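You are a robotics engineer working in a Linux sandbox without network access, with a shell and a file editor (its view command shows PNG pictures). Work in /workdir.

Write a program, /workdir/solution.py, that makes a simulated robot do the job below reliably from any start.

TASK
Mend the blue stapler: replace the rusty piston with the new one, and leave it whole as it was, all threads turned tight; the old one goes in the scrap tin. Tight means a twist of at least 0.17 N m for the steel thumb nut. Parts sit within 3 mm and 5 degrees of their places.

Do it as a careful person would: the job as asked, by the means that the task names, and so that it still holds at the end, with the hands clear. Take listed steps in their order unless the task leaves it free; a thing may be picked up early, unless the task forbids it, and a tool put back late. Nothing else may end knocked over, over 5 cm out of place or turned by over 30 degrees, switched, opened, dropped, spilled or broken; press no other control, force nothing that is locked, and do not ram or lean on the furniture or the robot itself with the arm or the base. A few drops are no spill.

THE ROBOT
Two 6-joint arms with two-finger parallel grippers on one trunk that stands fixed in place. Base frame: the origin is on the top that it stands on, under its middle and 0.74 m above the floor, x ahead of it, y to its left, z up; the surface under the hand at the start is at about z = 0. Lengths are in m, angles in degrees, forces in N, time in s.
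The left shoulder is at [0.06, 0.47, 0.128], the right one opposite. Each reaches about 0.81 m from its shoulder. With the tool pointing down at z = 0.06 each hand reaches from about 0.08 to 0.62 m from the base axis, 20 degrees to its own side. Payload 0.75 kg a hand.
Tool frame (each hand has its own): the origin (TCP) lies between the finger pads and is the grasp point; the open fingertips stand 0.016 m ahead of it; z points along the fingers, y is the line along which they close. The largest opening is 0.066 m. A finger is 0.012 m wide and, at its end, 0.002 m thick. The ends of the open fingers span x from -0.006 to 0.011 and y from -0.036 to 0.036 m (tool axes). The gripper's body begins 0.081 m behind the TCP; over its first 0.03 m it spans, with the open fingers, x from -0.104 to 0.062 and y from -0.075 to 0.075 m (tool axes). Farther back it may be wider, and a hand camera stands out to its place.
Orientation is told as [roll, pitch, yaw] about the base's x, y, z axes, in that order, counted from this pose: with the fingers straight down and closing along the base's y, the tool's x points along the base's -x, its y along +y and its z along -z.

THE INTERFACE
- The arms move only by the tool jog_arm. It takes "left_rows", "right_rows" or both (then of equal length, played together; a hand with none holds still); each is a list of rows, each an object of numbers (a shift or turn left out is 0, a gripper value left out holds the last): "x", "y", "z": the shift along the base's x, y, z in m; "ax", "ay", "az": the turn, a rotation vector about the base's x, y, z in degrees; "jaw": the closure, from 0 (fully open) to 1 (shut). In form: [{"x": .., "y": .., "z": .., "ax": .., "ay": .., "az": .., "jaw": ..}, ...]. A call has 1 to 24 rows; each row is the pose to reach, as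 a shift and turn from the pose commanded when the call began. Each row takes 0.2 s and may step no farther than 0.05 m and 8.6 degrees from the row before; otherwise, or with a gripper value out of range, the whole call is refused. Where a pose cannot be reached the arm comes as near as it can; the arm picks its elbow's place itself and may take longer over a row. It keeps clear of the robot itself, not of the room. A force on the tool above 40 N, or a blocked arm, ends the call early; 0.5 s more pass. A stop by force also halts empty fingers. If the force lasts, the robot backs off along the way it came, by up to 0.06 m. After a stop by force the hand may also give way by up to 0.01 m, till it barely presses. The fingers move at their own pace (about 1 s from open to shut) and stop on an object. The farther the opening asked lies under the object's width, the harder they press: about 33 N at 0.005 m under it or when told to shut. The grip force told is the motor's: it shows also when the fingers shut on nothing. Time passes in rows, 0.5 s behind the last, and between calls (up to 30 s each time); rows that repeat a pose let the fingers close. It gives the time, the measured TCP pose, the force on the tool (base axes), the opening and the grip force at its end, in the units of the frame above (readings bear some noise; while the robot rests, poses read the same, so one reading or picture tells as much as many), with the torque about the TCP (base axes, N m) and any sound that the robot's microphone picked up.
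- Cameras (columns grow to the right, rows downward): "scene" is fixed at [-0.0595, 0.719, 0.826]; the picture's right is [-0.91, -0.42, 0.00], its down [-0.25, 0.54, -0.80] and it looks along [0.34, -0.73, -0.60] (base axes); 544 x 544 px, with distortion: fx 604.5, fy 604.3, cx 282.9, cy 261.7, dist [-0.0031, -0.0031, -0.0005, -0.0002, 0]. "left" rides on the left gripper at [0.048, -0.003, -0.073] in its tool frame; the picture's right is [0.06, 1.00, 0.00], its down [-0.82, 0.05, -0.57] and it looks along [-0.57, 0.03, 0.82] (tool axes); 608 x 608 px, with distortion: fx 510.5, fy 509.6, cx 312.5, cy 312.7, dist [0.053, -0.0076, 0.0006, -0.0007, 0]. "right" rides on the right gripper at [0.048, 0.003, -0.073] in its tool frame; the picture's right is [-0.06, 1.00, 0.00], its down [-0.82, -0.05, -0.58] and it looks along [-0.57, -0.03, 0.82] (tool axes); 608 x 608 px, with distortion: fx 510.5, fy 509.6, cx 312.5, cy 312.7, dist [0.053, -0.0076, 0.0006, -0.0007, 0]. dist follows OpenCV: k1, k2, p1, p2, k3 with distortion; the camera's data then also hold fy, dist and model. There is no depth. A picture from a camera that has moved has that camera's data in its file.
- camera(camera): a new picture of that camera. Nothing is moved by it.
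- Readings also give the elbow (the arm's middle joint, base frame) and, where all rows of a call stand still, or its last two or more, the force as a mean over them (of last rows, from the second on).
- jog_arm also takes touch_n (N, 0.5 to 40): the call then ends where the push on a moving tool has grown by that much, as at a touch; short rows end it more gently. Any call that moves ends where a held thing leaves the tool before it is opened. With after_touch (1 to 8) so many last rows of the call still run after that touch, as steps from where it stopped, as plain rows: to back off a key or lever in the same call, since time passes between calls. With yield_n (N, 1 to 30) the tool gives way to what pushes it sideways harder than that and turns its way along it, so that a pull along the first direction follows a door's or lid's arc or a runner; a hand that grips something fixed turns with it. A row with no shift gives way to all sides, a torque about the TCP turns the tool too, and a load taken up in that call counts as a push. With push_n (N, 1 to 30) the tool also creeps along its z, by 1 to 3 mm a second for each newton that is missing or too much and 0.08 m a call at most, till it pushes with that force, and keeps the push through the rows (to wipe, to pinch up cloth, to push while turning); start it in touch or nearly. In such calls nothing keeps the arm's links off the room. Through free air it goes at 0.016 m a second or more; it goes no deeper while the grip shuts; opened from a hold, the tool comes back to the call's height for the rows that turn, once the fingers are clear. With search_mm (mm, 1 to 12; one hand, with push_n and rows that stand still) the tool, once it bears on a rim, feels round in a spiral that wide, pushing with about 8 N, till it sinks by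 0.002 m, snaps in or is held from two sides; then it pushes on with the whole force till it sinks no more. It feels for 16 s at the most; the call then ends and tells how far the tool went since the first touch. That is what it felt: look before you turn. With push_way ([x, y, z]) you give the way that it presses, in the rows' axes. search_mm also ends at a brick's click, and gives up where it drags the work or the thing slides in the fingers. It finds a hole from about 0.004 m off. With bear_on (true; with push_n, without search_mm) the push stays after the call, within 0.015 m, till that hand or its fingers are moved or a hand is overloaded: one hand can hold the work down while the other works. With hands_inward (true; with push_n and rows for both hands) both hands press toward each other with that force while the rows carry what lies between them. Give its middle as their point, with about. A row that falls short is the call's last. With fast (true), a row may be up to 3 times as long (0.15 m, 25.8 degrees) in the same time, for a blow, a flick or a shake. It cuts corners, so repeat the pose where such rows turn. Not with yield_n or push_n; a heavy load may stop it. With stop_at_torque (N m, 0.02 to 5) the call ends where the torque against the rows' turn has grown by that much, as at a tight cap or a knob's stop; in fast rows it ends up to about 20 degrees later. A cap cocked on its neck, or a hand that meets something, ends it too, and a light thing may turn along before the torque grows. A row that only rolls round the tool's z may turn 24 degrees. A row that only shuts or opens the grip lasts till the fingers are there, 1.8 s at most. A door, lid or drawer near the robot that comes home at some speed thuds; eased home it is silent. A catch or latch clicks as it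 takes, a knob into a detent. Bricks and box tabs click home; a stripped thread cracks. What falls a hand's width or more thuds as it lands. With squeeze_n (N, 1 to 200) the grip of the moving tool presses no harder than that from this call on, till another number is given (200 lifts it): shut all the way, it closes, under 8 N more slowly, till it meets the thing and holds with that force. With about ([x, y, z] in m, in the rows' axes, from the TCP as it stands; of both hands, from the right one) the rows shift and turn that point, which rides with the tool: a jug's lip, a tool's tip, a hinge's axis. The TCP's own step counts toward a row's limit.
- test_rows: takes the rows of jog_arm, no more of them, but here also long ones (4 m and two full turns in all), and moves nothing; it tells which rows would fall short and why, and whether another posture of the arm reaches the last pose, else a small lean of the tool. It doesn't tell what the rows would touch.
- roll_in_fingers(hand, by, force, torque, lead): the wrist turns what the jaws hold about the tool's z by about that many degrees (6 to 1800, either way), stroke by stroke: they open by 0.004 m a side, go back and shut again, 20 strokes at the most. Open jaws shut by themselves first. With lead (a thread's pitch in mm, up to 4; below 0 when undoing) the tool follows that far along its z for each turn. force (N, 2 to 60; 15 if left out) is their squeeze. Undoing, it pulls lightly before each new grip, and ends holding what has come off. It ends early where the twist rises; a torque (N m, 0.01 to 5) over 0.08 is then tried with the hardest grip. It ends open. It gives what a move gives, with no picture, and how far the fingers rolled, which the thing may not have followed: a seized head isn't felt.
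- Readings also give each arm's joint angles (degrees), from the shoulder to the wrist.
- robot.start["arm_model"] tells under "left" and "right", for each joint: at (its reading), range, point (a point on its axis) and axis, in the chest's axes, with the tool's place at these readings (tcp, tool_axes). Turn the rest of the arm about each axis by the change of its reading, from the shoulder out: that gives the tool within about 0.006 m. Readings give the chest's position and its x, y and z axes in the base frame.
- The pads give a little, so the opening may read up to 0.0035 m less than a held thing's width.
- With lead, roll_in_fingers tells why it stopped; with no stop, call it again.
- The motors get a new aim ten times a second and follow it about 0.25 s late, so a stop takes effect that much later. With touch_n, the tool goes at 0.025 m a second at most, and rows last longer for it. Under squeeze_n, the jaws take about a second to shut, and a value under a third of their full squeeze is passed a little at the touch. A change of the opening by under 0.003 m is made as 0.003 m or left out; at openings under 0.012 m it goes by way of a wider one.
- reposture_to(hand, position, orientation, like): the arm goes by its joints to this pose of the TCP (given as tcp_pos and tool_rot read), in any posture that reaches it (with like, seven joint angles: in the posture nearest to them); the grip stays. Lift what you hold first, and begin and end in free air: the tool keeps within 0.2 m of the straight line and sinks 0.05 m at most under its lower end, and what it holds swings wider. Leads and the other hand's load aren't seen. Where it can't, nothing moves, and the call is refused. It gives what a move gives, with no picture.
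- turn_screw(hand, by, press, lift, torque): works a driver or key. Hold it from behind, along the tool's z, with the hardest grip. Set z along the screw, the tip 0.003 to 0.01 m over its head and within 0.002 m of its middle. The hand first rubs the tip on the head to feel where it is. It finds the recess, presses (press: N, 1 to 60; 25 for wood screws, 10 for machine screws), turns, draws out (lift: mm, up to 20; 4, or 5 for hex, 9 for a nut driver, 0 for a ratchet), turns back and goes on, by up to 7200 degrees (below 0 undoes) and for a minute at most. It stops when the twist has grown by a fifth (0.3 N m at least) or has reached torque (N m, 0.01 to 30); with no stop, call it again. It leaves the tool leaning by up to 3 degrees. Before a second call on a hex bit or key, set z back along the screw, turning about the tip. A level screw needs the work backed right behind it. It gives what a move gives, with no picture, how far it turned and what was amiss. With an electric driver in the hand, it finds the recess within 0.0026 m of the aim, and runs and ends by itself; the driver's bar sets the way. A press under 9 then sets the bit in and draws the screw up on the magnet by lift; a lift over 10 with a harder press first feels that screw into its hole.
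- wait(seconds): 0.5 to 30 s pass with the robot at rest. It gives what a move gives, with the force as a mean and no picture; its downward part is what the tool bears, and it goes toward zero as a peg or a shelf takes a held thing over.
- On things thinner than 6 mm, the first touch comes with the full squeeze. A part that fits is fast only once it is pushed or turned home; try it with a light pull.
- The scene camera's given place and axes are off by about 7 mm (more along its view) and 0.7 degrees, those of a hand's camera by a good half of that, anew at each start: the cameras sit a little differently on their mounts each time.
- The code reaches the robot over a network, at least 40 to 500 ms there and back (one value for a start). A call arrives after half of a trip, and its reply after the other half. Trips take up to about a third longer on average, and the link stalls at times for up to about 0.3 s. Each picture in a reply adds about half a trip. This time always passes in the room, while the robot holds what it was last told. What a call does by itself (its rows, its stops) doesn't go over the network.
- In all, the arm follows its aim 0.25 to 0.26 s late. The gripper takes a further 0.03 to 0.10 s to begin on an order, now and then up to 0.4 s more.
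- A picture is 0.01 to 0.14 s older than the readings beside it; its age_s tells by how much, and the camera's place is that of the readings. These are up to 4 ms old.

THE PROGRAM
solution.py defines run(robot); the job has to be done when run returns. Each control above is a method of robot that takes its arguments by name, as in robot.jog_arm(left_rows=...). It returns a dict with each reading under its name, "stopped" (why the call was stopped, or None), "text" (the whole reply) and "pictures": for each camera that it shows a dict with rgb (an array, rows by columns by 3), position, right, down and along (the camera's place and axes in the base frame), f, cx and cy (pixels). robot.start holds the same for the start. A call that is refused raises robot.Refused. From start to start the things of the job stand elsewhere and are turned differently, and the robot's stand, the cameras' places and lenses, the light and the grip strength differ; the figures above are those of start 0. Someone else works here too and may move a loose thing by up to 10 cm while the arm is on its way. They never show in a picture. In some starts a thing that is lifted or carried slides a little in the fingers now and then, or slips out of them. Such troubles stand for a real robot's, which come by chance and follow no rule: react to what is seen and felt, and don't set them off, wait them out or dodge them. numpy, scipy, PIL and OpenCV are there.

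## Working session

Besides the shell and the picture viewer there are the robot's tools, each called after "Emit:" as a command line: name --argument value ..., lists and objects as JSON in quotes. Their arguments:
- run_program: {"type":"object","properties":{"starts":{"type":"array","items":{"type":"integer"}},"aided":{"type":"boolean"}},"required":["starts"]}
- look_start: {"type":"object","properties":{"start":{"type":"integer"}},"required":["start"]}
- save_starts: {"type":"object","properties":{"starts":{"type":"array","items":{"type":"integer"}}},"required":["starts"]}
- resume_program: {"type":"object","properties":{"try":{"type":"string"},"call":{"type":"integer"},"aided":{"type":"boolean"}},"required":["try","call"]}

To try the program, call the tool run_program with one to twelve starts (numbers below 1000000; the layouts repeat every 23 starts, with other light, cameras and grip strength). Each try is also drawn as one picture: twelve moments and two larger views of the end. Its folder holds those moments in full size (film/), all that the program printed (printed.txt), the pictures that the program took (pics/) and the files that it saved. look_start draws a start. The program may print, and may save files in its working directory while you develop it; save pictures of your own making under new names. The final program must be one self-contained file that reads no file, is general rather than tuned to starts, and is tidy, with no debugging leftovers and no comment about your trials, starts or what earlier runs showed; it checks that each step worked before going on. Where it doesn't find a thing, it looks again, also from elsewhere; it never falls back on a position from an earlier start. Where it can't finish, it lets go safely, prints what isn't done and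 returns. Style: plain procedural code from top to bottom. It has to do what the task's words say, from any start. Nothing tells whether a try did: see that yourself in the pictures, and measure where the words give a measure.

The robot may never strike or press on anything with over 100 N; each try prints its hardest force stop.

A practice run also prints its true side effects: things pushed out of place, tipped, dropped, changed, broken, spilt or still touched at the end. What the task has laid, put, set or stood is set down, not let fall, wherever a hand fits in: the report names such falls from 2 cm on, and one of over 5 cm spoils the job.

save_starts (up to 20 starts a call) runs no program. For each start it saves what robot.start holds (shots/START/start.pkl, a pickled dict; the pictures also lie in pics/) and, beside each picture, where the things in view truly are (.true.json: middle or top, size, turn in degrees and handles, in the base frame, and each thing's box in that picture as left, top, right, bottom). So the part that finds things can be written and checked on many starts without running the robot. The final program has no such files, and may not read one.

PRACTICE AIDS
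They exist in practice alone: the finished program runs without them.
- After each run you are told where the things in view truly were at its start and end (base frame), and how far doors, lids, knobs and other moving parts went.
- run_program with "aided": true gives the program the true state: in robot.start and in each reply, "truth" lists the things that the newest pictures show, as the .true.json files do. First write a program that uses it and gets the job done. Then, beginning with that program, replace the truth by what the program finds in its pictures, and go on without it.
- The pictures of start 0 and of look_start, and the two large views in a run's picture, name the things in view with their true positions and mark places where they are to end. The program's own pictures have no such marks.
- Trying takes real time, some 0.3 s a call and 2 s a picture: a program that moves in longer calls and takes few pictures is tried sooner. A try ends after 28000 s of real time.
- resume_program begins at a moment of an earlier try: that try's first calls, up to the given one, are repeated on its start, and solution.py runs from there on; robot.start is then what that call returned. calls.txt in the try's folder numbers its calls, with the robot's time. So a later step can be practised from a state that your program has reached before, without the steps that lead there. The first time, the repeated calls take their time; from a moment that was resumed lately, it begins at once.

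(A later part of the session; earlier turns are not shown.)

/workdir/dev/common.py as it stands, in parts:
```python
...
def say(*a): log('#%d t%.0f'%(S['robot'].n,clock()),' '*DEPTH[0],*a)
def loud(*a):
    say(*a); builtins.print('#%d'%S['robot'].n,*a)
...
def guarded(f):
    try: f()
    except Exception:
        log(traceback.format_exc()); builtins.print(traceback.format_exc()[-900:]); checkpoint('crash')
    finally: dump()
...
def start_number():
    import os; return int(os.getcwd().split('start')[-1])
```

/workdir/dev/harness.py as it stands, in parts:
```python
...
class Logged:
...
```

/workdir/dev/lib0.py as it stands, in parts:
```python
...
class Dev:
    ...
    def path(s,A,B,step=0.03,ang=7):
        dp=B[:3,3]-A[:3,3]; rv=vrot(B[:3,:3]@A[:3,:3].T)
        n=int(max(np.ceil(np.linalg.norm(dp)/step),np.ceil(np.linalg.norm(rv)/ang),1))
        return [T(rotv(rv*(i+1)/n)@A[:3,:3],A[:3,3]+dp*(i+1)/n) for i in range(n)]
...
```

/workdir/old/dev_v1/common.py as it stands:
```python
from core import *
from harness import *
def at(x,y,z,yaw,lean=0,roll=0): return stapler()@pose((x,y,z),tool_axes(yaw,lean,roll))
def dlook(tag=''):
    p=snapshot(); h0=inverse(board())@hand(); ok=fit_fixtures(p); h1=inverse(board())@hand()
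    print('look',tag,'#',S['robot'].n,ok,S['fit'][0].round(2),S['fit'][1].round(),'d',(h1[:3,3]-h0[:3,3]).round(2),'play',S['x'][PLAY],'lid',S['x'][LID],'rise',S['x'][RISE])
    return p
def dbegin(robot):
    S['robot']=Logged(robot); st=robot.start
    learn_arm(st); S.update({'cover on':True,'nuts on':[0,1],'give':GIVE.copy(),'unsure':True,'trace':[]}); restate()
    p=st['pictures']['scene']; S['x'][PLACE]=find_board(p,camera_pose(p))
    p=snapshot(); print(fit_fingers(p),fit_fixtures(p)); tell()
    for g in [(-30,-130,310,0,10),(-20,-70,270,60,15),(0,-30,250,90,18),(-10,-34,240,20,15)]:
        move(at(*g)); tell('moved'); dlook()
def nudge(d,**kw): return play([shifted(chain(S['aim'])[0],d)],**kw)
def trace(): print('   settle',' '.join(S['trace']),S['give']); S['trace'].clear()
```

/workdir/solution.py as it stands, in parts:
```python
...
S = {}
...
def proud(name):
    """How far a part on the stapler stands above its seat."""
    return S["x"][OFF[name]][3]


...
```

```bash
cd /workdir; cat src/60_steps.py | sed -n 1,330p
```

```text
# ---------------------------------------------------------------- taking and putting

# Where parts are set down on the board, which other places may be free, and at which yaws and pitches they may lie.
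PARKING = {"valve": (-120, -175), "near nut": (-120, -120), "far nut": (-120, -70), "cover": (-120, 20),
           "new piston": (-120, -120)}
STRIP = [(-120, y) for y in range(-190, 160, 20)] + [(95, y) for y in range(-360, -180, 30)]
YAWS = sorted(range(-180, 180, 10), key=abs)
PITCHES = {name: LOOSE[name]["rests"] for name in PARTS} | {"old piston": (108,)}


def over_stapler(x, y, z, yaw, lean):
    """A pose of the tool, given in the stapler's frame."""
    return eased(stapler() @ pose((x, y, z), tool_axes(yaw, lean)))


def overviews():
    """Pictures in which to look for the board: of the scene camera, then of the hand camera from on high."""
    yield S["robot"].start["pictures"]["scene"]
    yield S["robot"].camera(camera="scene")["pictures"]["scene"]
    for y in -300, -200, -100:
        move(eased(pose((250, y, 380), tool_axes(90))))
        yield snapshot()


def survey():
    """Find the board and calibrate the arm by looking at it from several sides."""
    for picture in overviews():
        place = find_board(picture, camera_pose(picture))
        if place is not None:
            S["x"], S["spread"] = np.zeros(len(DOUBT)), np.diag(DOUBT ** 2)
            S["x"][PLACE] = place
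            restate()
            picture = snapshot()
            fit_fingers(picture)
            fit_fixtures(picture)
            missing = {"board", "cover", *NUTS}
            for view in (-30, -130, 310, 0, 10), (-20, -70, 270, 60, 15), (0, -30, 250, 90, 18), (-20, -34, 250, 20, 0):
                move(over_stapler(*view))
                look()
                missing -= set(S["seen"])
            if not missing:
                return
    raise Unfinished("the stapler was not found")


def where(name):
    """A thing's pose in the base frame."""
    return seated(name) if name in S["on"] else board() @ S["lying"][name]


def usual_grip(name, turning=False):
    """The tool's pose in the frame of a part that it holds. The wrist leans back as far as it must at the seat."""
    part = PARTS[name]
    top = seated(name)
    top[2, 3] = COVER_TOP + THREAD if turning else max(part["entry"], HEAD_TOP) + 6
    for lean in np.arange(18 if name == "new piston" else 0, 40, 0.5):
        grip = tipped(part["tips"] * UP, tool_axes(90, lean)) @ pose((0 if turning else -1.5, 0, 0))
        if easy(top @ grip):
            return grip
    raise Unfinished(f"the seat of the {name} is out of reach")


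def sides(name, grip, pitch):
    """A pitch, taken either way, as far as a part can rest so without the hand that grips it meeting the ground."""
    return [signed for signed in ((pitch, -pitch) if pitch % 180 else (pitch,))
            if apply(resting(name, np.zeros(3), 0, signed) @ grip, BODY_POINTS)[:, 2].min() > 10]


def grips(name, place, pitch):
    """The grips that have room on a part at a place of the board and let it be set down at a pitch, the best first.

    Each is the tool's pose in the part's frame, after that has been spun about its axis by the angle given with it.
    """
    middle, opening, options = LOOSE[name]["middle"] * UP, PARTS[name]["opening"], []
    ground, place = floor(apply(place, [middle]), name)[0], board() @ place
    for lean in range(-175, 185, 5):
        later = abs(abs(lean) - pitch)
        for spin in range(0, 360, 180 if name == "cover" else 10) if later < 71 else []:
            tool = place @ flat(0, 0, spin) @ tipped(middle, tool_axes(90, lean)) @ pose((-3, 0, 4.5))
            if tool[2, 2] < -0.5 and abs(tool[2, 1]) < 0.45:
                tool = shifted(tool, np.clip(ground + 1.5 - apply(tool, finger_points(opening))[:, 2].min(), 0, 5) * UP)
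                aside = abs(wrapped(heading(tool) - 180 - toward(place[:3, 3])))
                cost = later ** 2 + (180 - tilt(tool)) ** 2 + 4000 * abs(tool[2, 1]) + 300 * tool[2, 0] + aside
                options.append((cost, spin, tool))
    for _, spin, tool in sorted(options, key=lambda option: option[0]):
        grip = inverse(place @ flat(0, 0, spin)) @ tool
        around = gap(apply(tool, finger_points(opening)), [(LOOSE[name]["whole"], place)]) > 2
        if around and sides(name, grip, pitch) and roomy(tool, opening, name):
            yield grip, spin


def free_poses(name, pitch):
    """Poses at a pitch in which a part may rest at a free place, from its own place on outward."""
    if name == "new piston" and pitch == 0:
        yield from (flat(*hole, yaw, 20) for hole in HOLES for yaw in YAWS)
        return
    home = S["lying"]["tin"][:2, 3] if name == "old piston" else np.array(PARKING[name])
    for spot in [home] + sorted(STRIP * (name != "old piston"), key=lambda spot: np.linalg.norm(spot - home)):
        ground = floor(np.array([spot]), name)[0]
        for yaw in YAWS if ground < 20 else []:
            place = resting(name, np.r_[spot, ground], yaw, pitch)
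            corners = corners_of(name, place)
            if np.ptp(floor(block(*zip(corners.min(0)[:2] - 8, corners.max(0)[:2] + 8), (0, 0), 4), name)) < 1:
                yield place


def berth(name, grip, pitch):
    """A pose on the board where this grip can set a part down at a pitch, to be taken on from there; or None."""
    better = [other for other in PITCHES[name] if other < pitch]
    for signed in sides(name, grip, pitch):
        for place in free_poses(name, signed):
            if roomy(board() @ place @ grip, PARTS[name]["opening"], name) and (
                    any(grips(name, place, better[-1])) if better else in_order(name, place)):
                return place
    return None


def odd_grip(name):
    """A grip on a part, however it lies, with which it can be set down most nearly upright."""
    if name in PISTONS and tilt(S["lying"][name]) < 25 and roomy(where(name) @ usual_grip(name), 24, name):
        return usual_grip(name)
    for pitch in PITCHES[name]:
        for _, (grip, spin) in zip(range(6), grips(name, S["lying"][name], pitch)):
            if berth(name, grip, pitch) is not None:
                S["lying"][name] = S["lying"][name] @ flat(0, 0, spin)
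                return grip
    raise Unfinished(f"the {name} lies where the hand cannot take it")


def lose(name):
    """Forget where a part is, so that it is looked for before it is touched again."""
    S["on"] = [other for other in S["on"] if other != name]
    S["lying"].pop(name, None)


def back_off(name, why):
    """Rise with the fingers that have closed on nothing, and give the attempt up."""
    lose(name)
    move(eased(shifted(hand(), 18 * UP)), step=6)
    raise Mishap(why)


def shut(name, squeeze):
    """Close the fingers on a part, with the arm at ease."""
    rest = chain(S["q"] + S["give"] + (0, 0.6, 0, 0, 0, 0))[0]
    play([commanded(), rest], 0, squeeze_n=squeeze)
    if S["width"] < PARTS[name]["width"] - 6:
        back_off(name, f"the fingers missed the {name}")
    if abs(S["width"] - PARTS[name]["width"]) > 3:
        raise Mishap(f"the fingers took the {name} amiss")


def confirm(name):
    """Look whether a part is where it is thought to be."""
    picture = look()
    if name not in S["on"] and not still_there(picture, name):
        raise Mishap(f"the {name} is not where it was")


def come_to(name, grip):
    """Bring the open fingers round a part."""
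    tool = where(name) @ grip
    back = (212 - tips(tool)[2]) * UP if name in S["on"] else -HOVER * tool[:3, 2]
    travel(eased(shifted(tool, back)), PARTS[name]["opening"])
    confirm(name)
    move(where(name) @ grip, step=8)
    confirm(name)
    settle(where(name) @ grip)


def foot():
    """The pose of the held part."""
    return hand() @ S["in hand"]


def holding(place):
    """The tool's pose that puts the held part at a place."""
    return place @ inverse(S["in hand"])


def lift(name):
    """Grip a part, raise it clear of what guides it and make sure that it came along."""
    part, place = PARTS[name], where(name)
    shut(name, part["squeeze"])
    S["held"], S["in hand"] = name, inverse(hand()) @ place
    lose(name)
    if place[2, 3] > 85:
        rise = max(part["entry"] + 10 - place[2, 3], HEAD_TOP + 10 - place[2, 3], 15)
    else:
        rise = 55 if name in PISTONS else 20
    goal = shifted(hand(), rise * UP)
    move(eased(goal) if name in NUTS else goal, step=6)
    look(blade=tilt(place) < 20)
    if (foot() - place)[2] @ (0, 0, part["tips"], 1) < rise - 13:
        S["held"] = None
        raise Mishap(f"the {name} did not come along")


def release(name):
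    """Open the fingers and draw them up and off."""
    S["held"] = None
    jaws(PARTS[name]["opening"])
    move(eased(shifted(hand(), 25 * UP)), step=10)


def lay_down(name):
    """Let a part go just over the board, however it hangs in the fingers."""
    patch = block((-30, 30), (-30, 30), (0, 0), 5)
    spot = next((spot for spot in STRIP if floor(patch + (*spot, 0)).max() < BOARD_TOP + 1), STRIP[0])
    travel(board() @ tipped((*spot, 120), tool_axes(90)))
    lowest = min(corners_of(name, foot())[:, 2].min(), tips(hand())[2])
    move(shifted(hand(), (BOARD_TOP + 1 - lowest) * UP), step=8)
    release(name)


def park(name):
    """Set the held part down at a free place, as nearly upright as the grip allows."""
    places = (berth(name, inverse(S["in hand"]), pitch) for pitch in PITCHES[name])
    place = next((place for place in places if place is not None), None)
    if place is None:
        lay_down(name)
        raise Mishap(f"the {name} could not be set down properly")
    in_block = name == "new piston" and tilt(place) < 1
    travel(holding(shifted(board() @ place, (62 if in_block else 20) * UP)))
    look()
    if in_block:
        settle(holding(shifted(board() @ place, 48 * UP)), 0.8, 2.5, S["in hand"][:3, 3])
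        if not sink(board() @ place):
            raise Mishap("the new piston would not go into its block")
    else:
        for beyond in 5, 9, 13:
            move(holding(shifted(board() @ place, -beyond * UP)), step=8)
            if foot()[2, 3] < place[2, 3] + 2:
                break
    place[:2, 3] = apply(inverse(board()), foot()[:3, 3])[:2]
    S["lying"][name] = place if tilt(place) > 1 or name in ("cover", "new piston") else pose(place[:3, 3])
    release(name)
    confirm(name)


def scrap():
    """Lay the held piston into the tin: its blade touches down first, then it leans over between slack fingers."""
    last_seen = S["lying"]["tin"]
    travel(where("tin") @ pose((0, 10, 140), tool_axes(90, -30)))
    if not still_there(look(), "tin"):
        S["lying"]["tin"] = last_seen
        search("tin", last_seen[:3, 3])
        raise Mishap("the tin is not where it was")
    tin = where("tin")
    blade = apply(tin, (0, -38, 4))
    touch = shifted(hand(), blade - foot()[:3, 3])
    move(shifted(touch, -3 * UP), step=12)
    jaws(0, squeeze_n=5)
    S["held"] = None
    arm = apply(touch, (1.5, 0, 9.5)) - blade
    upright = np.degrees(np.arccos(unit(arm)[2]))
    for angle in 45, 55, 65, 72:
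        move(shifted(touch, 0.96 * turn(tin[:3, 0] * (upright - angle)) @ arm - arm), step=6)
    jaws(26)
    move(shifted(hand(), tin[:3, :3] @ (0, 10, 70)))


def sink(place):
    """Lower the held part to a place, circling where it sticks; tells whether it got there."""
    radius = 1.5
    while foot()[2, 3] > place[2, 3] + 1.2 and radius < 6:
        before = foot()[2, 3]
        move(holding(shifted(place, max(before - place[2, 3] - 14, -5) * UP)), step=4)
        if foot()[2, 3] > max(before - 4, place[2, 3] + 1.2):
            circle(radius, S["in hand"][:3, 3])
            radius += 1
    return foot()[2, 3] < place[2, 3] + 2.5


def put_away(name):
    """Put the held part where it is kept."""
    if name == "old piston" and tilt(foot()) < 35:
        scrap()
    else:
        park(name)


def in_seat(name):
    """Look whether a part is in its seat, or a nut on its thread, and note it."""
    picture = snapshot()
    loosen(PLAY, (0.5, 0.5, 0.2))
    S["on"].append(name)
    for height in (THREAD, THREAD / 2, 0) if name in NUTS else (0,):
        forget(name, height, (0.3, 0.3, 0, 1.5) if name in NUTS else (0.7, 0.7, 1, 1))
        fit_fixtures(picture)
        if name in S["seen"] and proud(name) < height + 1.8:
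            return True
    lose(name)
    return False


def put_in(name):
    """Bring the held part into its seat; a nut only onto the end of its thread."""
    entry = PARTS[name]["entry"]
    forget(name, THREAD if name in NUTS else 0, np.zeros(4))
    if name == "valve":
        S["x"][OFF[name]][:2] = S["x"][OFF["new piston"]][:2]

    def level(z):
        return holding(shifted(seated(name), (z - seated(name)[2, 3]) * UP))

    def check_grip():
        if name not in S["seen"] or np.linalg.norm(turn_of(usual_grip(name) @ S["in hand"])) > 25:
            raise Mishap(f"the {name} lies askew in the fingers")

    check_grip()
    travel(eased(level(max(entry, HEAD_TOP) + (11 if name in PISTONS else 16))))
    loosen(PLAY, (0.3, 0.3, 0.2))
    look(blade=True)
    check_grip()
    for _ in range(4):
        move(level(entry + 8), step=8)
        look()
        settle(level(entry + 4), 0.8, 2.5, S["in hand"][:3, 3])
        if sink(seated(name)):
            release(name)
            break
        move(level(entry + 10), step=8)
        look()
    else:
        move(level(max(entry, HEAD_TOP) + 11), step=8)
    if S["held"] or not in_seat(name):
        raise Mishap(f"the {name} did not go into its seat")
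```

```bash
cd /workdir; cat src/60_steps.py | sed -n 330,560p
```

```text
# ---------------------------------------------------------------- the nuts

SWEEP = 330  # how far the wrist rolls with one grip
TIGHT = 0.22  # N m as read: the 0.17 that a nut needs, and the wrist's own friction
FIRM = 0.28  # N m as read: the twist to aim for


def regrip(name, angle, squeeze):
    """Take a new grip on a nut, deep enough and with the wrist rolled to an angle."""
    if S["width"] < 30:
        jaws(PARTS[name]["opening"])
    restate()
    roll(angle - S["aim"][5])
    loosen(PLAY, (0.5, 0.5, 0.2))
    look()
    q = readings_for(seated(name) @ usual_grip(name, turning=True))[0]
    goal = hand(q=np.r_[q[:5], S["q"][5]])
    for attempt in range(3):
        if attempt:
            jaws(PARTS[name]["opening"])
        settle(goal, 1.4, 2)
        shut(name, squeeze)
        if tips(hand())[2] < tips(goal)[2] + 3.5:
            break


def stroke(name, way, **options):
    """Turn a nut by one sweep of the wrist: way is 1 to screw it on and -1 to undo it.

    Off its thread a nut can climb up its stud, so there it is looked at before the fingers open.
    """
    regrip(name, -SWEEP / 2 * way, 200 if way < 0 and proud(name) < 0.4 else 17)
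    angle, height = S["q"][5], proud(name)
    reply = roll(SWEEP * way, -0.9 * way, **options)
    S["x"][OFF[name]][3] = np.clip(height - (S["q"][5] - angle) / 360, 0, THREAD)
    loosen(OFF[name], (0, 0, 0, 0.4))
    if S["width"] < PARTS[name]["width"] - 6:
        back_off(name, f"the fingers slipped off the {name}")
    if max(height, proud(name)) > THREAD - 0.4:
        loosen(PLAY, (0.5, 0.5, 0.2))
        look()
        if name not in S["seen"] or proud(name) > THREAD + 1.8:
            lift(name)
            raise Mishap(f"the {name} climbed up its stud")
    return reply


def unscrew(name):
    """Turn a nut off its thread, and leave the open fingers round it."""
    come_to(name, usual_grip(name, turning=True))
    turns = THREAD + 0.1 - proud(name)
    for count in range(1, 13):
        stroke(name, -1)
        if count * SWEEP / 360 > turns and proud(name) > THREAD - 0.7:
            break
    jaws(PARTS[name]["opening"])
    roll(-S["aim"][5])
    loosen(PLAY, (0.5, 0.5, 0.2))
    look()
    settle(seated(name) @ usual_grip(name))


def tighten(name):
    """Turn a nut on with the hardest grip till two small steps in a row take a firm twist; tells if it is tight."""
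    borne = 0
    for _ in range(4):
        regrip(name, -20, 200)
        twist = 0
        for _ in range(6):
            roll(3)
            borne, twist = max(borne, min(twist, S["twist"])), S["twist"]
            if borne > FIRM:
                break
        jaws(PARTS[name]["opening"])
        if borne > FIRM:
            break
    return borne > TIGHT


def screw_on(name):
    """Turn a nut down and tight. One that stays high is taken off again."""
    come_to(name, usual_grip(name, turning=True))
    for _ in range(12):
        if stroke(name, 1, step=14, stop_at_torque=0.15)["stopped"] and proud(name) < 1:
            break
    tight = tighten(name)
    move(eased(shifted(hand(), 25 * UP)), step=10)
    roll(-S["aim"][5])
    look()
    if proud(name) > 1.5:
        take_off(name)
    if name not in S["on"] or not tight:
        raise Mishap(f"the {name} did not come down tight")


# ---------------------------------------------------------------- the job

def in_order(name, place):
    """Whether a part is well placed: the old piston in the tin, any other ready to be taken as usual."""
    if name == "old piston":
        return within(apply(inverse(S["lying"]["tin"]), corners_of(name, place))[:, :2], oblong(-52, 52, -72, 72)).all()
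    return (tilt(place) < 6 and place[2, 3] < 25
            and roomy(board() @ place @ usual_grip(name), PARTS[name]["opening"], name))


def locate(name):
    """Search for a part whose place is not known, starting under the hand; it may have fallen into its seat."""
    if name not in S["on"] and name not in S["lying"]:
        near = apply(inverse(board()), tips(hand())) * (1, 1, 0)
        if np.linalg.norm(near) < 60:
            travel(eased(tipped(apply(seated(name), (0, 0, 0)) * (1, 1, 0) + 225 * UP,
                                (seated(name) @ usual_grip(name))[:3, :3])), 66)
            if in_seat(name):
                return
        search(name, near)


def set_in_order(name):
    """Move a loose part, and turn it over where need be, till it is well placed."""
    for _ in range(6):
        locate(name)
        if name in S["on"] or in_order(name, S["lying"][name]):
            return
        come_to(name, odd_grip(name))
        lift(name)
        put_away(name)
    raise Unfinished(f"the {name} could not be set right")


def look_round():
    """Find the stapler, the tin and the new piston."""
    survey()
    for name in "tin", "new piston":
        search(name, np.r_[BLOCK_PLAN.mean(0), 0] - (60, 0, 0))


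def take_off(name):
    """Take a part off the stapler and see it well placed."""
    set_in_order(name)
    if name in S["on"]:
        if name in NUTS:
            unscrew(name)
        else:
            come_to(name, usual_grip(name))
        lift(name)
        put_away(name)
        set_in_order(name)


def put_on(name):
    """Bring a part into its seat on the stapler, and turn a nut tight."""
    set_in_order(name)
    if name not in S["on"]:
        come_to(name, usual_grip(name))
        lift(name)
        put_in(name)
    if name in NUTS:
        screw_on(name)


def let_go():
    """Empty the hand: a held part is put away, anything else is let go where it is."""
    if S["held"]:
        put_away(S["held"])
    else:
        restate()
        jaws(min(max(S["width"] + 12, 24), 66))


def withdraw():
    """Bring the empty hand back to where it began."""
    if S["held"]:
        lay_down(S["held"])
    let_go()
    travel(S["tool"], 66)


def achieve(step, *names):
    """Do a step, and after a mishap take it up again from the state that things are in. Tells whether it is done."""
    for attempt in range(8):
        try:
            if attempt:
                let_go()
            step(*names)
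            return True
        except (Mishap, S["robot"].Refused) as mishap:
            print(f"Mishap: {mishap}.")
        except Unfinished as reason:
            print(f"Giving up: {reason}.")
            break
    return False


STEPS = [("find the stapler, the tin and the new piston", look_round),
         ("unscrew the near nut", take_off, "near nut"),
         ("unscrew the far nut", take_off, "far nut"),
         ("take off the cover", take_off, "cover"),
         ("take out the valve", take_off, "valve"),
         ("put the old piston in the tin", take_off, "old piston"),
         ("put in the new piston", put_on, "new piston"),
         ("put back the valve", put_on, "valve"),
         ("put back the cover", put_on, "cover"),
         ("screw the far nut tight", put_on, "far nut"),
         ("screw the near nut tight", put_on, "near nut")]


def run(robot):
    """Go through the steps. A failed one ends the work, unless only the old piston has missed the tin."""
    S.update({"robot": robot, "on": ["old piston", "valve", "cover", *NUTS], "held": None, "lying": {},
              "give": GIVE, "unsure": True})
    learn_arm(robot.start)
    undone, going = [], True
    for words, step, *names in STEPS:
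        if not (going and achieve(step, *names)):
            undone.append(words)
            going = going and names == ["old piston"] and "old piston" not in S["on"] and not S["held"]
    if not achieve(withdraw):
        undone.append("take the hand away")
    print("Not done: " + "; ".join(undone) + "." if undone else "The stapler is mended.")
```

```bash
cd /workdir; cat > dev/force_climb.py <<'EOF'
import sys; sys.path.insert(0,'/workdir/dev')
from common import *
import inspect
def run(robot):
    todo={217:[], 230:[('far nut',-1),('far nut',1)], 231:[('near nut',-1),('near nut',1)]}.get(start_number(),[])
    real=core.look
    def look(*a,**k):
        r=real(*a,**k)
        f=inspect.currentframe().f_back
        if f.f_code.co_name=='stroke':
            key=(f.f_locals['name'],f.f_locals['way'])
            say('STROKELOOK',key,'seen',key[0] in S['seen'],'proud %.2f'%proud(key[0]))
            if key in todo:
                todo.remove(key); S['seen']=[s for s in S['seen'] if s!=key[0]]; loud('FORCED climb',key)
        return r
    core.look=look
    guarded(lambda: core.run(Logged(robot)))
EOF
cp dev/force_climb.py solution.py; grep -n '"seen"' src/*.py
```

```text
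src/50_see.py:89:    S["seen"] = []
src/50_see.py:92:        S["seen"] = [name for name, a, b in zip(fixtures(), share, amount) if a > 0.55 and b > 8]
src/50_see.py:116:            S["seen"].append(S["held"])
src/60_steps.py:40:                missing -= set(S["seen"])
src/60_steps.py:291:        if name in S["seen"] and proud(name) < height + 1.8:
src/60_steps.py:308:        if name not in S["seen"] or np.linalg.norm(turn_of(usual_grip(name) @ S["in hand"])) > 25:
src/60_steps.py:372:        if name not in S["seen"] or proud(name) > THREAD + 1.8:
```

Emit:
run_program --starts '[230,231,217,232]' --aided true

```text
start 230: the program ran to its end; ended at 936 s after 680 calls; force stops 0; side effects: none; picture: runs/039_start230/film.png
truly, at the start (base frame, m): new piston middle [0.36, -0.289, 0.062], turned -90.0 degrees; stapler head cover middle [0.32, -0.03, 0.169], turned -90.0 degrees; steel thumb nut middle [0.32, 0.004, 0.188], turned -90.0 degrees; steel thumb nut middle [0.32, -0.064, 0.188], turned -90.0 degrees; scrap tin top [0.225, -0.315, 0.016], turned -90.0 degrees; scrap tin middle [0.225, -0.315, 0.025], turned -90.0 degrees; clamped air stapler middle [0.32, -0.099, 0.103], turned -90.0 degrees; seat foam middle [0.48, 0.6, 0.032]; bare seat pad middle [0.48, 0.6, 0.008], turned -94.0 degrees; service board middle [0.3, -0.08, 0.031], turned -90.0 degrees; stapler leaflet middle [0.581, -0.11, 0.133], turned -95.0 degrees; pliers middle [0.571, 0.305, 0.008], turned -2.0 degrees
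truly, at the end (base frame, m): stapler head cover middle [0.32, -0.028, 0.169], turned -90.0 degrees; steel thumb nut middle [0.319, 0.005, 0.188], turned 174.0 degrees; steel thumb nut middle [0.319, -0.063, 0.188], turned -20.0 degrees; rusty piston middle [0.224, -0.304, 0.034], turned 57.0 degrees; scrap tin top [0.225, -0.315, 0.016], turned -90.0 degrees; scrap tin middle [0.225, -0.315, 0.025], turned -90.0 degrees; clamped air stapler middle [0.319, -0.098, 0.103], turned -90.0 degrees; seat foam middle [0.48, 0.6, 0.032]; bare seat pad middle [0.48, 0.6, 0.008], turned -94.0 degrees; service board middle [0.3, -0.08, 0.031], turned -90.0 degrees; pliers middle [0.571, 0.305, 0.008], turned -2.0 degrees; stapler leaflet middle [0.581, -0.11, 0.133], turned -95.0 degrees
#161 FORCED climb ('far nut', -1)
#163 Mishap: the arm fell short of its aim.
#165 Mishap: the far nut slipped out of the fingers.
#448 FORCED climb ('far nut', 1)
#450 Mishap: the arm fell short of its aim.
#452 Mishap: the arm fell short of its aim.
#454 Mishap: the arm fell short of its aim.
#456 Mishap: the far nut slipped out of the fingers.
#680 The stapler is mended.

start 231: the program ran to its end; ended at 1021 s after 643 calls; force stops 0; side effects: none; picture: runs/039_start231/film.png
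truly, at the start (base frame, m): new piston middle [0.36, -0.289, 0.062], turned -90.0 degrees; stapler head cover middle [0.32, -0.03, 0.169], turned -90.0 degrees; steel thumb nut middle [0.32, 0.004, 0.188], turned -90.0 degrees; steel thumb nut middle [0.32, -0.064, 0.188], turned -90.0 degrees; scrap tin top [0.225, -0.315, 0.016], turned -90.0 degrees; clamped air stapler middle [0.32, -0.099, 0.103], turned -90.0 degrees; scrap tin middle [0.225, -0.315, 0.025], turned -90.0 degrees; service board middle [0.3, -0.08, 0.031], turned -90.0 degrees; seat foam middle [0.48, 0.6, 0.032]; bare seat pad middle [0.48, 0.6, 0.008], turned -94.0 degrees; stapler leaflet middle [0.578, -0.093, 0.133], turned -87.0 degrees
truly, at the end (base frame, m): stapler head cover middle [0.32, -0.03, 0.169], turned -90.0 degrees; steel thumb nut middle [0.32, 0.004, 0.188], turned 47.0 degrees; steel thumb nut middle [0.32, -0.064, 0.188], turned -14.0 degrees; rusty piston middle [0.223, -0.305, 0.034], turned 58.0 degrees; scrap tin top [0.225, -0.315, 0.016], turned -90.0 degrees; clamped air stapler middle [0.32, -0.099, 0.103], turned -90.0 degrees; scrap tin middle [0.225, -0.315, 0.025], turned -90.0 degrees; service board middle [0.3, -0.08, 0.031], turned -90.0 degrees; seat foam middle [0.48, 0.6, 0.032]; bare seat pad middle [0.48, 0.6, 0.008], turned -94.0 degrees; stapler leaflet middle [0.578, -0.093, 0.133], turned -87.0 degrees
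#77 FORCED climb ('near nut', -1)
#81 Mishap: the near nut did not come along.
#568 FORCED climb ('near nut', 1)
#572 Mishap: the near nut did not come along.
#643 The stapler is mended.

start 217: the program ran to its end; ended at 849 s after 594 calls; force stops 0; side effects: none; picture: runs/039_start217/film.png
truly, at the start (base frame, m): new piston middle [0.36, -0.289, 0.062], turned -90.0 degrees; stapler head cover middle [0.32, -0.03, 0.169], turned -90.0 degrees; steel thumb nut middle [0.32, 0.004, 0.188], turned -90.0 degrees; steel thumb nut middle [0.32, -0.064, 0.188], turned -90.0 degrees; scrap tin top [0.225, -0.315, 0.016], turned -90.0 degrees; scrap tin middle [0.225, -0.315, 0.025], turned -90.0 degrees; clamped air stapler middle [0.32, -0.099, 0.103], turned -90.0 degrees; seat foam middle [0.48, 0.6, 0.032]; service board middle [0.3, -0.08, 0.031], turned -90.0 degrees; bare seat pad middle [0.48, 0.6, 0.008], turned -94.0 degrees; staple strip middle [0.507, -0.46, 0.005], turned -82.0 degrees; stapler leaflet middle [0.614, -0.105, 0.133], turned -84.0 degrees
truly, at the end (base frame, m): stapler head cover middle [0.32, -0.031, 0.169], turned -90.0 degrees; steel thumb nut middle [0.319, 0.004, 0.188], turned 62.0 degrees; steel thumb nut middle [0.319, -0.064, 0.188], turned 32.0 degrees; rusty piston middle [0.225, -0.302, 0.034], turned 131.0 degrees; scrap tin top [0.225, -0.315, 0.016], turned -90.0 degrees; scrap tin middle [0.225, -0.315, 0.025], turned -90.0 degrees; clamped air stapler middle [0.32, -0.099, 0.103], turned -90.0 degrees; seat foam middle [0.48, 0.6, 0.032]; service board middle [0.3, -0.08, 0.031], turned -90.0 degrees; bare seat pad middle [0.48, 0.6, 0.008], turned -94.0 degrees; staple strip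 middle [0.507, -0.46, 0.005], turned -82.0 degrees
#594 The stapler is mended.

start 232: the program ran to its end; ended at 304 s after 179 calls; force stops 0; side effects: none; picture: runs/039_start232/film.png
truly, at the start (base frame, m): new piston middle [0.36, -0.289, 0.062], turned -90.0 degrees; stapler head cover middle [0.32, -0.03, 0.169], turned -90.0 degrees; steel thumb nut middle [0.32, 0.004, 0.188], turned -90.0 degrees; steel thumb nut middle [0.32, -0.064, 0.188], turned -90.0 degrees; scrap tin top [0.225, -0.315, 0.016], turned -90.0 degrees; clamped air stapler middle [0.32, -0.099, 0.103], turned -90.0 degrees; scrap tin middle [0.225, -0.315, 0.025], turned -90.0 degrees; service board middle [0.3, -0.08, 0.031], turned -90.0 degrees; seat foam middle [0.48, 0.6, 0.032]; bare seat pad middle [0.48, 0.6, 0.008], turned -94.0 degrees; stapler leaflet middle [0.589, -0.113, 0.133], turned -89.0 degrees
truly, at the end (base frame, m): new piston middle [0.36, -0.289, 0.062], turned -90.0 degrees; stapler head cover middle [0.319, -0.029, 0.169], turned -91.0 degrees; steel thumb nut middle [0.199, -0.201, 0.019], turned -77.0 degrees; steel thumb nut middle [0.2, -0.15, 0.019], turned 89.0 degrees; scrap tin top [0.225, -0.315, 0.016], turned -90.0 degrees; clamped air stapler middle [0.32, -0.099, 0.103], turned -90.0 degrees; scrap tin middle [0.225, -0.315, 0.025], turned -90.0 degrees; service board middle [0.3, -0.08, 0.031], turned -90.0 degrees; seat foam middle [0.48, 0.6, 0.032]; bare seat pad middle [0.48, 0.6, 0.008], turned -94.0 degrees; stapler leaflet middle [0.589, -0.113, 0.133], turned -89.0 degrees
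#168 Mishap: the far nut climbed up its stud.
#169 Mishap: a place is out of reach.
#169 Mishap: a place is out of reach.
#169 Mishap: a place is out of reach.
#169 Mishap: a place is out of reach.
#169 Mishap: a place is out of reach.
#169 Mishap: a place is out of reach.
#169 Mishap: a place is out of reach.
#179 Not done: unscrew the far nut; take off the cover; take out the valve; put the old piston in the tin; put in the new piston; put back the valve; put back the cover; screw the far nut tight; screw the near nut tight.
```

```bash
cd /workdir; grep -h STROKELOOK runs/039_*/trace.txt | cut -c1-100; echo; grep -n "^#1[5-7][0-9] " runs/039_start232/trace.txt | tail -45 | cut -c1-230
```

```text
#80 t137    STROKELOOK ('near nut', -1) seen True proud 6.42
#147 t240    STROKELOOK ('far nut', -1) seen True proud 5.62
#170 t270    STROKELOOK ('far nut', -1) seen True proud 6.00
#424 t589    STROKELOOK ('far nut', 1) seen True proud 5.30
#534 t748    STROKELOOK ('near nut', 1) seen True proud 5.39
#82 t138    STROKELOOK ('near nut', -1) seen True proud 6.26
#161 t253    STROKELOOK ('far nut', -1) seen True proud 5.56
#188 t286    STROKELOOK ('far nut', -1) seen True proud 5.57
#448 t609    STROKELOOK ('far nut', 1) seen True proud 5.37
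#488 t657    STROKELOOK ('far nut', 1) seen True proud 5.04
#587 t802    STROKELOOK ('near nut', 1) seen True proud 5.51
#77 t143    STROKELOOK ('near nut', -1) seen True proud 5.58
#100 t174    STROKELOOK ('near nut', -1) seen True proud 6.71
#177 t302    STROKELOOK ('far nut', -1) seen True proud 5.79
#186 t317    STROKELOOK ('far nut', -1) seen True proud 7.69
#451 t696    STROKELOOK ('far nut', 1) seen True proud 5.49
#568 t890    STROKELOOK ('near nut', 1) seen True proud 5.16
#80 t143    STROKELOOK ('near nut', -1) seen True proud 6.41
#153 t259    STROKELOOK ('far nut', -1) seen True proud 5.45
#164 t277    STROKELOOK ('far nut', -1) seen True proud 8.17

119:#153 t259    fit board:1.00/64 stapl:0.95/43 cover:0.91/65 farn:0.97/61 OK play [ 0.1 -1.   0.2] proud -0.0 -0.0 -0.2 5.5
120:#153 t259    STROKELOOK ('far nut', -1) seen True proud 5.45
121:#157 t266    fit board:0.93/115 stapl:0.88/55 cover:0.94/66 farn:0.90/61 OK play [-0.2 -1.1  0.1] proud -0.0 -0.0 -0.2 5.6
122:#157 t266    settled in 0 err [-0.9  0.4  0.8] give [ 0.  -2.1  0.1  0.1 -0.4 -0. ]
123:#158 t268    shut far nut 17  tips [ -0.1  34.1 195.3] lean [1.4 2.7] w 23.7 F [2.1, 1.5, 7.4]
124:#160 t271    settled in 1 err [0.3 0.2 0.8] give [ 0.  -1.9  0.   0.  -0.3 -0.1]
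125:#161 t272    shut far nut 17  tips [  0.1  34.4 193.1] lean [1.5 2.4] w 23.7 F [-4.0, -7.1, -6.7]
126:#162 t276    roll -330 q6 -164.4 lead -0.90 twist 0.02 tips [ -0.7  34.5 197.1] lean [1.6 2.9] w 23.9 F [-3.4, -6.8, -4.1]
127:#164 t277    fit board:1.00/64 stapl:0.87/45 cover:0.87/67 farn:0.58/58 OK play [-0.1 -1.1  0.4] proud -0.0 -0.0 -0.2 8.2
128:#164 t277    STROKELOOK ('far nut', -1) seen True proud 8.17
129:#164 t277    > lift far nut
130:#165 t279     shut far nut 20  tips [ -0.1  35.4 195.1] lean [1.3 3. ] w 23.7 F [-3.2, -6.8, -4.6]
131:#166 t280     moved foot [ -0.1  34.4 201.3] tilt [-1.3 -2.2] yaw -29.3 w 23.7 F [0.2, -0.5, -2.4]
132:#168 t282     fit board:1.00/74 stapl:0.96/49 cover:0.81/62 OK play [ 0.  -1.   0.3] proud -0.0 -0.0 -0.2
133:#168 t282     held far nut [ 1.4 -0.4 -0.6  0.1  0.1  0. ] 1.00/59 foot [  0.2  35.5 203. ] tilt [-1.3 -2.4] yaw -29.2 w 23.7 F [-0.5, 0.0, -2.5]
135:#168 t282    < lift far nut  foot [  0.2  35.5 203. ] tilt [-1.3 -2.4] yaw -29.2 w 23.7 F [-0.5, 0.0, -2.5]
136:#168 t282   Mishap: the far nut climbed up its stud.
137:#168 t282   > let_go 
138:#168 t282    > park far nut
139:#169 t283   Mishap: a place is out of reach.
140:#169 t283   > let_go 
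141:#169 t283    > park far nut
142:#169 t283   Mishap: a place is out of reach.
143:#169 t283   > let_go 
144:#169 t283    > park far nut
145:#169 t283   Mishap: a place is out of reach.
146:#169 t283   > let_go 
147:#169 t283    > park far nut
148:#169 t283   Mishap: a place is out of reach.
149:#169 t283   > let_go 
150:#169 t283    > park far nut
151:#169 t283   Mishap: a place is out of reach.
152:#169 t283   > let_go 
153:#169 t283    > park far nut
154:#169 t283   Mishap: a place is out of reach.
155:#169 t283   > let_go 
156:#169 t283    > park far nut
157:#169 t283   Mishap: a place is out of reach.
159:#169 t283  > achieve withdraw
160:#170 t286   roll 138 q6 -27.8 lead 0.64 twist 0.02 foot [  0.3  36.7 220.6] tilt [ -2.9 -10.5] yaw -166.8 w 23.7 F [1.6, 2.1, -0.4]
161:#173 t294   > release far nut
162:#175 t297   < release far nut  tips [-122.4 -168.1   51.7] lean [1.4 2.4] w 33.8 F [0.0, -1.1, -3.2]
163:#175 t297   > let_go 
164:#176 t298   < let_go   tips [-122.  -167.6   52.8] lean [1.5 2.6] w 45.8 F [0.5, 1.6, -2.0]
166:#179 t303  Not done: unscrew the far nut; take off the cover; take out the valve; put the old piston in the tin; put in the new piston; put back the valve; put back the cover; screw the far nut tight; screw the near nut tight.
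```

```bash
cd /workdir; cat src/40_arm.py src/45_move.py
```

```text
# ---------------------------------------------------------------- the arm's geometry

JOINTS = [0, 1, 3, 4, 5, 6]  # the readings that belong to the six joints

# The calibration: joint zeros, camera mount, what those two miss nearby, the board,
# the stapler's play on it, and how far each part is off its seat (x, y, yaw, z).
# DOUBT is how uncertain each of these is at first, JOLT how much a knock may change it.
ZEROS, MOUNT, NEARBY, PLACE, PLAY = (slice(a, b) for a, b in ((0, 6), (6, 12), (12, 18), (18, 21), (21, 24)))
OFF = {name: slice(24 + 4 * k, 28 + 4 * k) for k, name in enumerate(PARTS)}
DOUBT = np.array([1.2, 0.7, 0.7, 2.2, 1.0, 2.5, 3, 3, 7, 0.5, 0.5, 0.5, 0.7, 0.7, 0.7, 0.15, 0.15, 0.15,
                  12, 12, 1.2, 0.3, 0.3, 0.15] + 2 * [0.05, 0.05, 0, 0.05] + 4 * [0.2, 0.2, 0.3, 0.05])
JOLT = np.r_[np.zeros(PLAY.start), 1.5, 1.5, 0.5, 2 * [0.5, 0.5, 0, 0.8], 4 * [0.6, 0.6, 1, 0.5]]


def learn_arm(start):
    """Take in the right arm's geometry and its first readings."""
    model = start["arm_model"]["right"]
    chest = pose(1000 * np.array(start["chest position"]), np.array(start["chest axes"]).T)
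    S["rest"] = np.array(model["at"])[JOINTS]
    S["limits"] = np.array(model["range"])[JOINTS]
    S["pivots"] = apply(chest, 1000 * np.array(model["point"])[JOINTS])
    S["axes"] = unit(np.array(model["axis"])[JOINTS] @ chest[:3, :3].T)
    axes = Rotation.from_matrix(chest[:3, :3] @ np.array(model["tool_axes"]).T).as_matrix()
    S["tool"] = pose(apply(chest, 1000 * np.array(model["tcp"])), axes)
    S["mount"] = inverse(S["tool"]) @ camera_pose(start["pictures"]["right"])
    S["x"], S["spread"] = np.zeros(len(DOUBT)), np.diag(DOUBT ** 2)
    S["q"] = S["aim"] = S["rest"].copy()
    S["seen from"] = S["tool"]
    S["width"] = 1000 * start["right_width"]


def chain(q):
    """The tool's pose at these joint angles, with each joint's pivot and axis."""
    link, pivots, axes = np.eye(4), [], []
    for pivot, axis, angle in zip(S["pivots"], S["axes"], q - S["rest"]):
        pivots.append(apply(link, pivot))
        axes.append(link[:3, :3] @ axis)
        about = turn(axis * angle)
        link = link @ pose(pivot - about @ pivot, about)
    return link @ S["tool"], np.array(pivots), np.array(axes)


def angles_for(goal, q):
    """The joint angles near q that bring the tool to a pose, and by how much they miss it."""
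    change = np.zeros(6)
    for _ in range(40):
        q = q + change
        tool, pivots, axes = chain(q)
        error = np.r_[goal[:3, 3] - tool[:3, 3], 3 * turn_of(goal @ inverse(tool))]
        if np.linalg.norm(error) < 0.002:
            break
        slope = np.c_[np.radians(np.cross(axes, tool[:3, 3] - pivots)), 3 * axes].T
        change = np.linalg.solve(slope.T @ slope + 0.002 * np.eye(6), slope.T @ error)
        change *= min(1, 20 / np.abs(change).max())
    return q, np.linalg.norm(error)


def hand(x=None, q=None):
    """Where the tool truly is."""
    x = S["x"] if x is None else x
    tool = chain((S["q"] if q is None else q) + x[ZEROS])[0]
    return pose(tool[:3, 3] + x[NEARBY][:3], turn(x[NEARBY][3:]) @ tool[:3, :3])


def readings_for(goal, q=None):
    """The joint readings at which the tool truly has this pose, and by how much they miss it."""
    x = S["x"]
    goal = pose(goal[:3, 3] - x[NEARBY][:3], turn(-x[NEARBY][3:]) @ goal[:3, :3])
    q, miss = angles_for(goal, (S["q"] if q is None else q) + x[ZEROS])
    return q - x[ZEROS], miss


def lens(x=None):
    """The hand camera's true pose in the tool's frame."""
    return S["mount"] @ small((S["x"] if x is None else x)[MOUNT])


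def board(x=None):
    return flat(*(S["x"] if x is None else x)[PLACE])


def stapler(x=None):
    return board(x) @ flat(*(S["x"] if x is None else x)[PLAY])


def toward(place):
    """The heading from the shoulder to a place."""
    way = np.array(place) - S["pivots"][1]
    return np.degrees(np.arctan2(way[1], way[0]))


def seated(name, x=None):
    """A part's pose on the stapler. A nut counts as turned so that the hand comes straight from the shoulder."""
    place = stapler(x) @ pose(PARTS[name]["seat"]) @ flat(*(S["x"] if x is None else x)[OFF[name]])
    return pose(place[:3, 3], turn((0, 0, toward(place[:3, 3]) - 90))) if name in NUTS else place


def proud(name):
    """How far a part on the stapler stands above its seat."""
    return S["x"][OFF[name]][3]


def loosen(part, doubt):
    """Allow for a change in a part of the calibration."""
    S["spread"][part, part] += np.diag(np.square(doubt))


def forget(name, height, doubt):
    """Begin anew with a part's place on the stapler."""
    S["x"][OFF[name]] = 0, 0, 0, height
    S["spread"][OFF[name], :] = S["spread"][:, OFF[name]] = 0
    loosen(OFF[name], doubt)


def fingers(x=None):
    """The poses of the two fingers in the camera's frame."""
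    return [inverse(lens(x)) @ pose((0, side * S["width"] / 2, 0)) for side in (-1, 1)]


# ---------------------------------------------------------------- moving

# A joint comes to rest short of its aim by what it gives under the load and by its friction.
GIVE = np.array([0.0, -1.3, -0.3, 0.0, 0.0, 0.0])
DRAG = np.array([0.13, 0.95, 0.3, 0.1, 0.15, 0.17])
READY = np.array([55.0, 15.0, 70.0, 0.0, 95.0, 0.0])  # a posture with the hand over the board
EASY = np.array([[-20, -100, 28, -100, 18], [83, 68, 170, 100, 120]])  # the angles to keep within, but for the roll
ROW = ("x", "y", "z", "ax", "ay", "az")
TIP = 16.5  # from the grasp point to the fingertips
HOVER = 35.0  # how far short of a loose part the hand stops to look at it


def note(reply):
    """Take in the readings of a reply, and make sure that a held part is still there."""
    axes = Rotation.from_euler("xyz", reply["right_tool_rot"], degrees=True).as_matrix() @ tool_axes(0)
    read = pose(1000 * np.array(reply["right_tcp_pos"]), axes)
    S["q"] = angles_for(read, np.array(reply["right_joint angles"])[JOINTS])[0]
    S["width"] = 1000 * reply["right_width"]
    S["twist"] = -np.array(reply["right_ft_torque"]) @ axes[:, 2]
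    short = "out of reach" in reply["text"] or np.linalg.norm((commanded() - read)[:3, 3]) > 35
    if reply["stopped"] or short:
        S["aim"], S["unsure"] = S["q"].copy(), True
    if S["held"] and (S["width"] < PARTS[S["held"]]["width"] - 6 or "left the tool" in (reply["stopped"] or "")):
        name, S["held"], S["aim"], S["unsure"] = S["held"], None, S["q"] + S["give"], True
        raise Mishap(f"the {name} slipped out of the fingers")
    if short and not reply["stopped"]:
        raise Mishap("the arm fell short of its aim")
    return reply


def commanded():
    """The pose that the robot has been told, as its motors read it."""
    return chain(S["aim"])[0]


def restate():
    """Tell the robot its aim outright, where it is not sure that both have the same one."""
    if S["unsure"]:
        aim, S["unsure"] = commanded(), False
        angles = Rotation.from_matrix(aim[:3, :3] @ tool_axes(0)).as_euler("xyz", degrees=True)
        note(S["robot"].reposture_to(hand="right", position=(aim[:3, 3] / 1000).tolist(),
                                     orientation=angles.tolist(), like=np.insert(S["q"], 2, 0).tolist()))


def between(start, end, step=30.0, angle=7.0):
    """Evenly spaced poses on the straight way to end."""
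    shift, about = end[:3, 3] - start[:3, 3], turn_of(end @ inverse(start))
    count = int(max(np.linalg.norm(shift) / step, np.linalg.norm(about) / angle)) + 1
    shares = np.arange(1, count + 1) / count
    return [pose(start[:3, 3] + shift * share, turn(about * share) @ start[:3, :3]) for share in shares]


def jog(poses, opening=None, **options):
    """One call through poses as the motors read them, with the jaws at an opening."""
    start = commanded()
    steps = [np.r_[(p[:3, 3] - start[:3, 3]) / 1000, turn_of(p @ inverse(start))] for p in poses]
    rows = [dict(zip(ROW, step.tolist())) for step in steps]
    if opening is not None:
        rows = [dict(row, jaw=float(np.clip(1 - opening / 66, 0, 1))) for row in rows]
    reply = S["robot"].jog_arm(right_rows=rows, **options)
    for p in poses:
        S["aim"] = angles_for(p, S["aim"])[0]
    return note(reply)


def play(poses, opening=None, **options):
    """Go through poses in as many rows and calls as it takes, unless something stops the arm."""
    poses = [p for a, b in zip([commanded()] + poses, poses) for p in between(a, b, 45, 8)]
    for first in range(0, len(poses), 24):
        reply = jog(poses[first:first + 24], opening, **options)
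        if reply["stopped"]:
            break
    return reply


def jaws(opening, **options):
    """Move the fingers alone."""
    return jog([commanded()], opening, **options)


def pause(seconds=0.5):
    return note(S["robot"].wait(seconds=seconds))


def allowed(q):
    """Whether angles lie within the joints' ranges."""
    return ((q > S["limits"][:, 0] + 1) & (q < S["limits"][:, 1] - 1)).all()


def angles_along(goal):
    """The joint readings for a goal and the way that each joint turns last when going straight there."""
    q, way = S["q"], np.zeros(6)
    for place in between(hand(), goal):
        before, (q, miss) = q, readings_for(place, q)
        way = np.clip(way + (q - before) / 0.3, -1, 1)
    if miss > 1 or not allowed(q):
        raise Mishap("a place is out of reach")
    return q, way


def move(goal, opening=None, step=30.0):
    """Go straight to a true pose."""
    restate()
    q, way = angles_along(goal)
    end = chain(q + S["give"] + way * DRAG)[0]
    if play(between(commanded(), end, step) + [end], opening)["stopped"]:
        pause(1)
        raise Mishap("the arm was stopped on its way")


def settle(goal, across=0.9, high=1.5, point=(0, 0, TIP)):
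    """Work against the joints' friction till a point of the tool is where a goal puts it."""
    restate()
    for count in range(12):
        error, twist = apply(goal, point) - apply(hand(), point), turn_of(goal @ inverse(hand()))
        ease = max(1, count / 5)
        if np.hypot(*error[:2]) < ease * across and abs(error[2]) < ease * high and np.linalg.norm(twist) < ease * 1.6:
            return
        tool, pivots, axes = chain(S["q"])
        slope = np.c_[np.radians(np.cross(axes, apply(tool, point) - pivots)), axes].T
        weight = np.array([1, 1, 0.5 / high, 0.7, 0.7, 0.7])
        cost = np.array([0.1, 0.1 if abs(error[2]) > high else 30, 0.4, 0.2, 0.1, 0.1])
        slope = slope * weight[:, None]
        need = np.linalg.solve(slope.T @ slope + np.diag(cost ** 2), slope.T @ (weight * np.r_[error, twist]))
        way, wanted = np.clip(need / 0.08, -1, 1), S["q"] + need
        play(2 * [chain(wanted + S["give"] + way * DRAG)[0]])
        S["give"] = S["give"] + np.clip(wanted - S["q"], -0.5, 0.5) * np.array([0.3, 0.8, 0.25, 0.3, 0.25, 0.3])
        S["give"] = np.clip(S["give"], GIVE - DRAG - 0.4, GIVE + DRAG + 0.4)


def roll(by, rise=0.0, step=23.0, **options):
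    """Turn the tool about its own axis, while the hand rises a little."""
    start, count = commanded(), int(abs(by) / step) + 1
    steps = np.outer(np.arange(1, count + 1) / count, np.r_[0, 0, rise / 1000, start[:3, 2] * by])
    reply = S["robot"].jog_arm(right_rows=[dict(zip(ROW, step.tolist())) for step in steps], **options)
    S["aim"] = angles_for(shifted(start @ flat(0, 0, by), rise * UP), S["aim"] + by * np.eye(6)[5])[0]
    return note(reply)


def circle(radius, point):
    """Swing a point of the tool once round a small level circle, by the two joints that do that most exactly."""
    tool, pivots, axes = chain(S["q"])
    slope = np.radians(np.cross(axes, apply(tool, point) - pivots)).T[:2] * (1, 0, 0, 0, 1, 0)
    ring = rim(radius, 0, step=radius)[:, :2] @ np.linalg.pinv(slope).T
    play([chain(S["aim"] + change)[0] for change in ring] + [commanded()])


def tipped(place, axes):
    """The tool's pose with its fingertips at a place."""
    return pose(np.array(place) - TIP * axes[:, 2], axes)


def tips(tool):
    return apply(tool, (0, 0, TIP))


def easy(goal, most_roll=160):
    """Whether the arm reaches a pose clear of the trunk, with its elbow and wrist well bent."""
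    q, miss = readings_for(goal, READY)
    return miss < 0.1 and (q[:5] > EASY[0]).all() and (q[:5] < EASY[1]).all() and abs(q[5]) < most_roll and allowed(q)


def eased(goal):
    """A pose, leaned about the fingertips as little as it takes to reach it with ease."""
    axis = turn((0, 0, toward(tips(goal)))) @ (0, -1, 0)
    for lean in range(50):
        leaned = tipped(tips(goal), turn(lean * axis) @ goal[:3, :3])
        if easy(leaned, 180):
            return leaned
    raise Mishap("a place is out of reach")


def aloft(tool):
    """A pose, raised till the hand and its load clear the stapler."""
    level = 272 if S["held"] in PISTONS else 222
    return eased(shifted(tool, (level - tips(tool)[2]) * UP)) if tips(tool)[2] < level - 8 else tool


def travel(goal, opening=None):
    """Go to a pose by way of a height that clears the stapler."""
    swing = np.linalg.norm(turn_of(goal @ inverse(hand())))
    if np.linalg.norm((tips(goal) - tips(hand()))[:2]) > 12 or swing > 25:
        if tips(aloft(hand()))[2] > tips(hand())[2]:
            move(aloft(hand()))
        if swing > 75:
            restate()
            roll(readings_for(aloft(goal), READY)[0][5] - S["aim"][5])
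        if aloft(goal) is not goal:
            move(aloft(goal))
    move(goal, opening)
```

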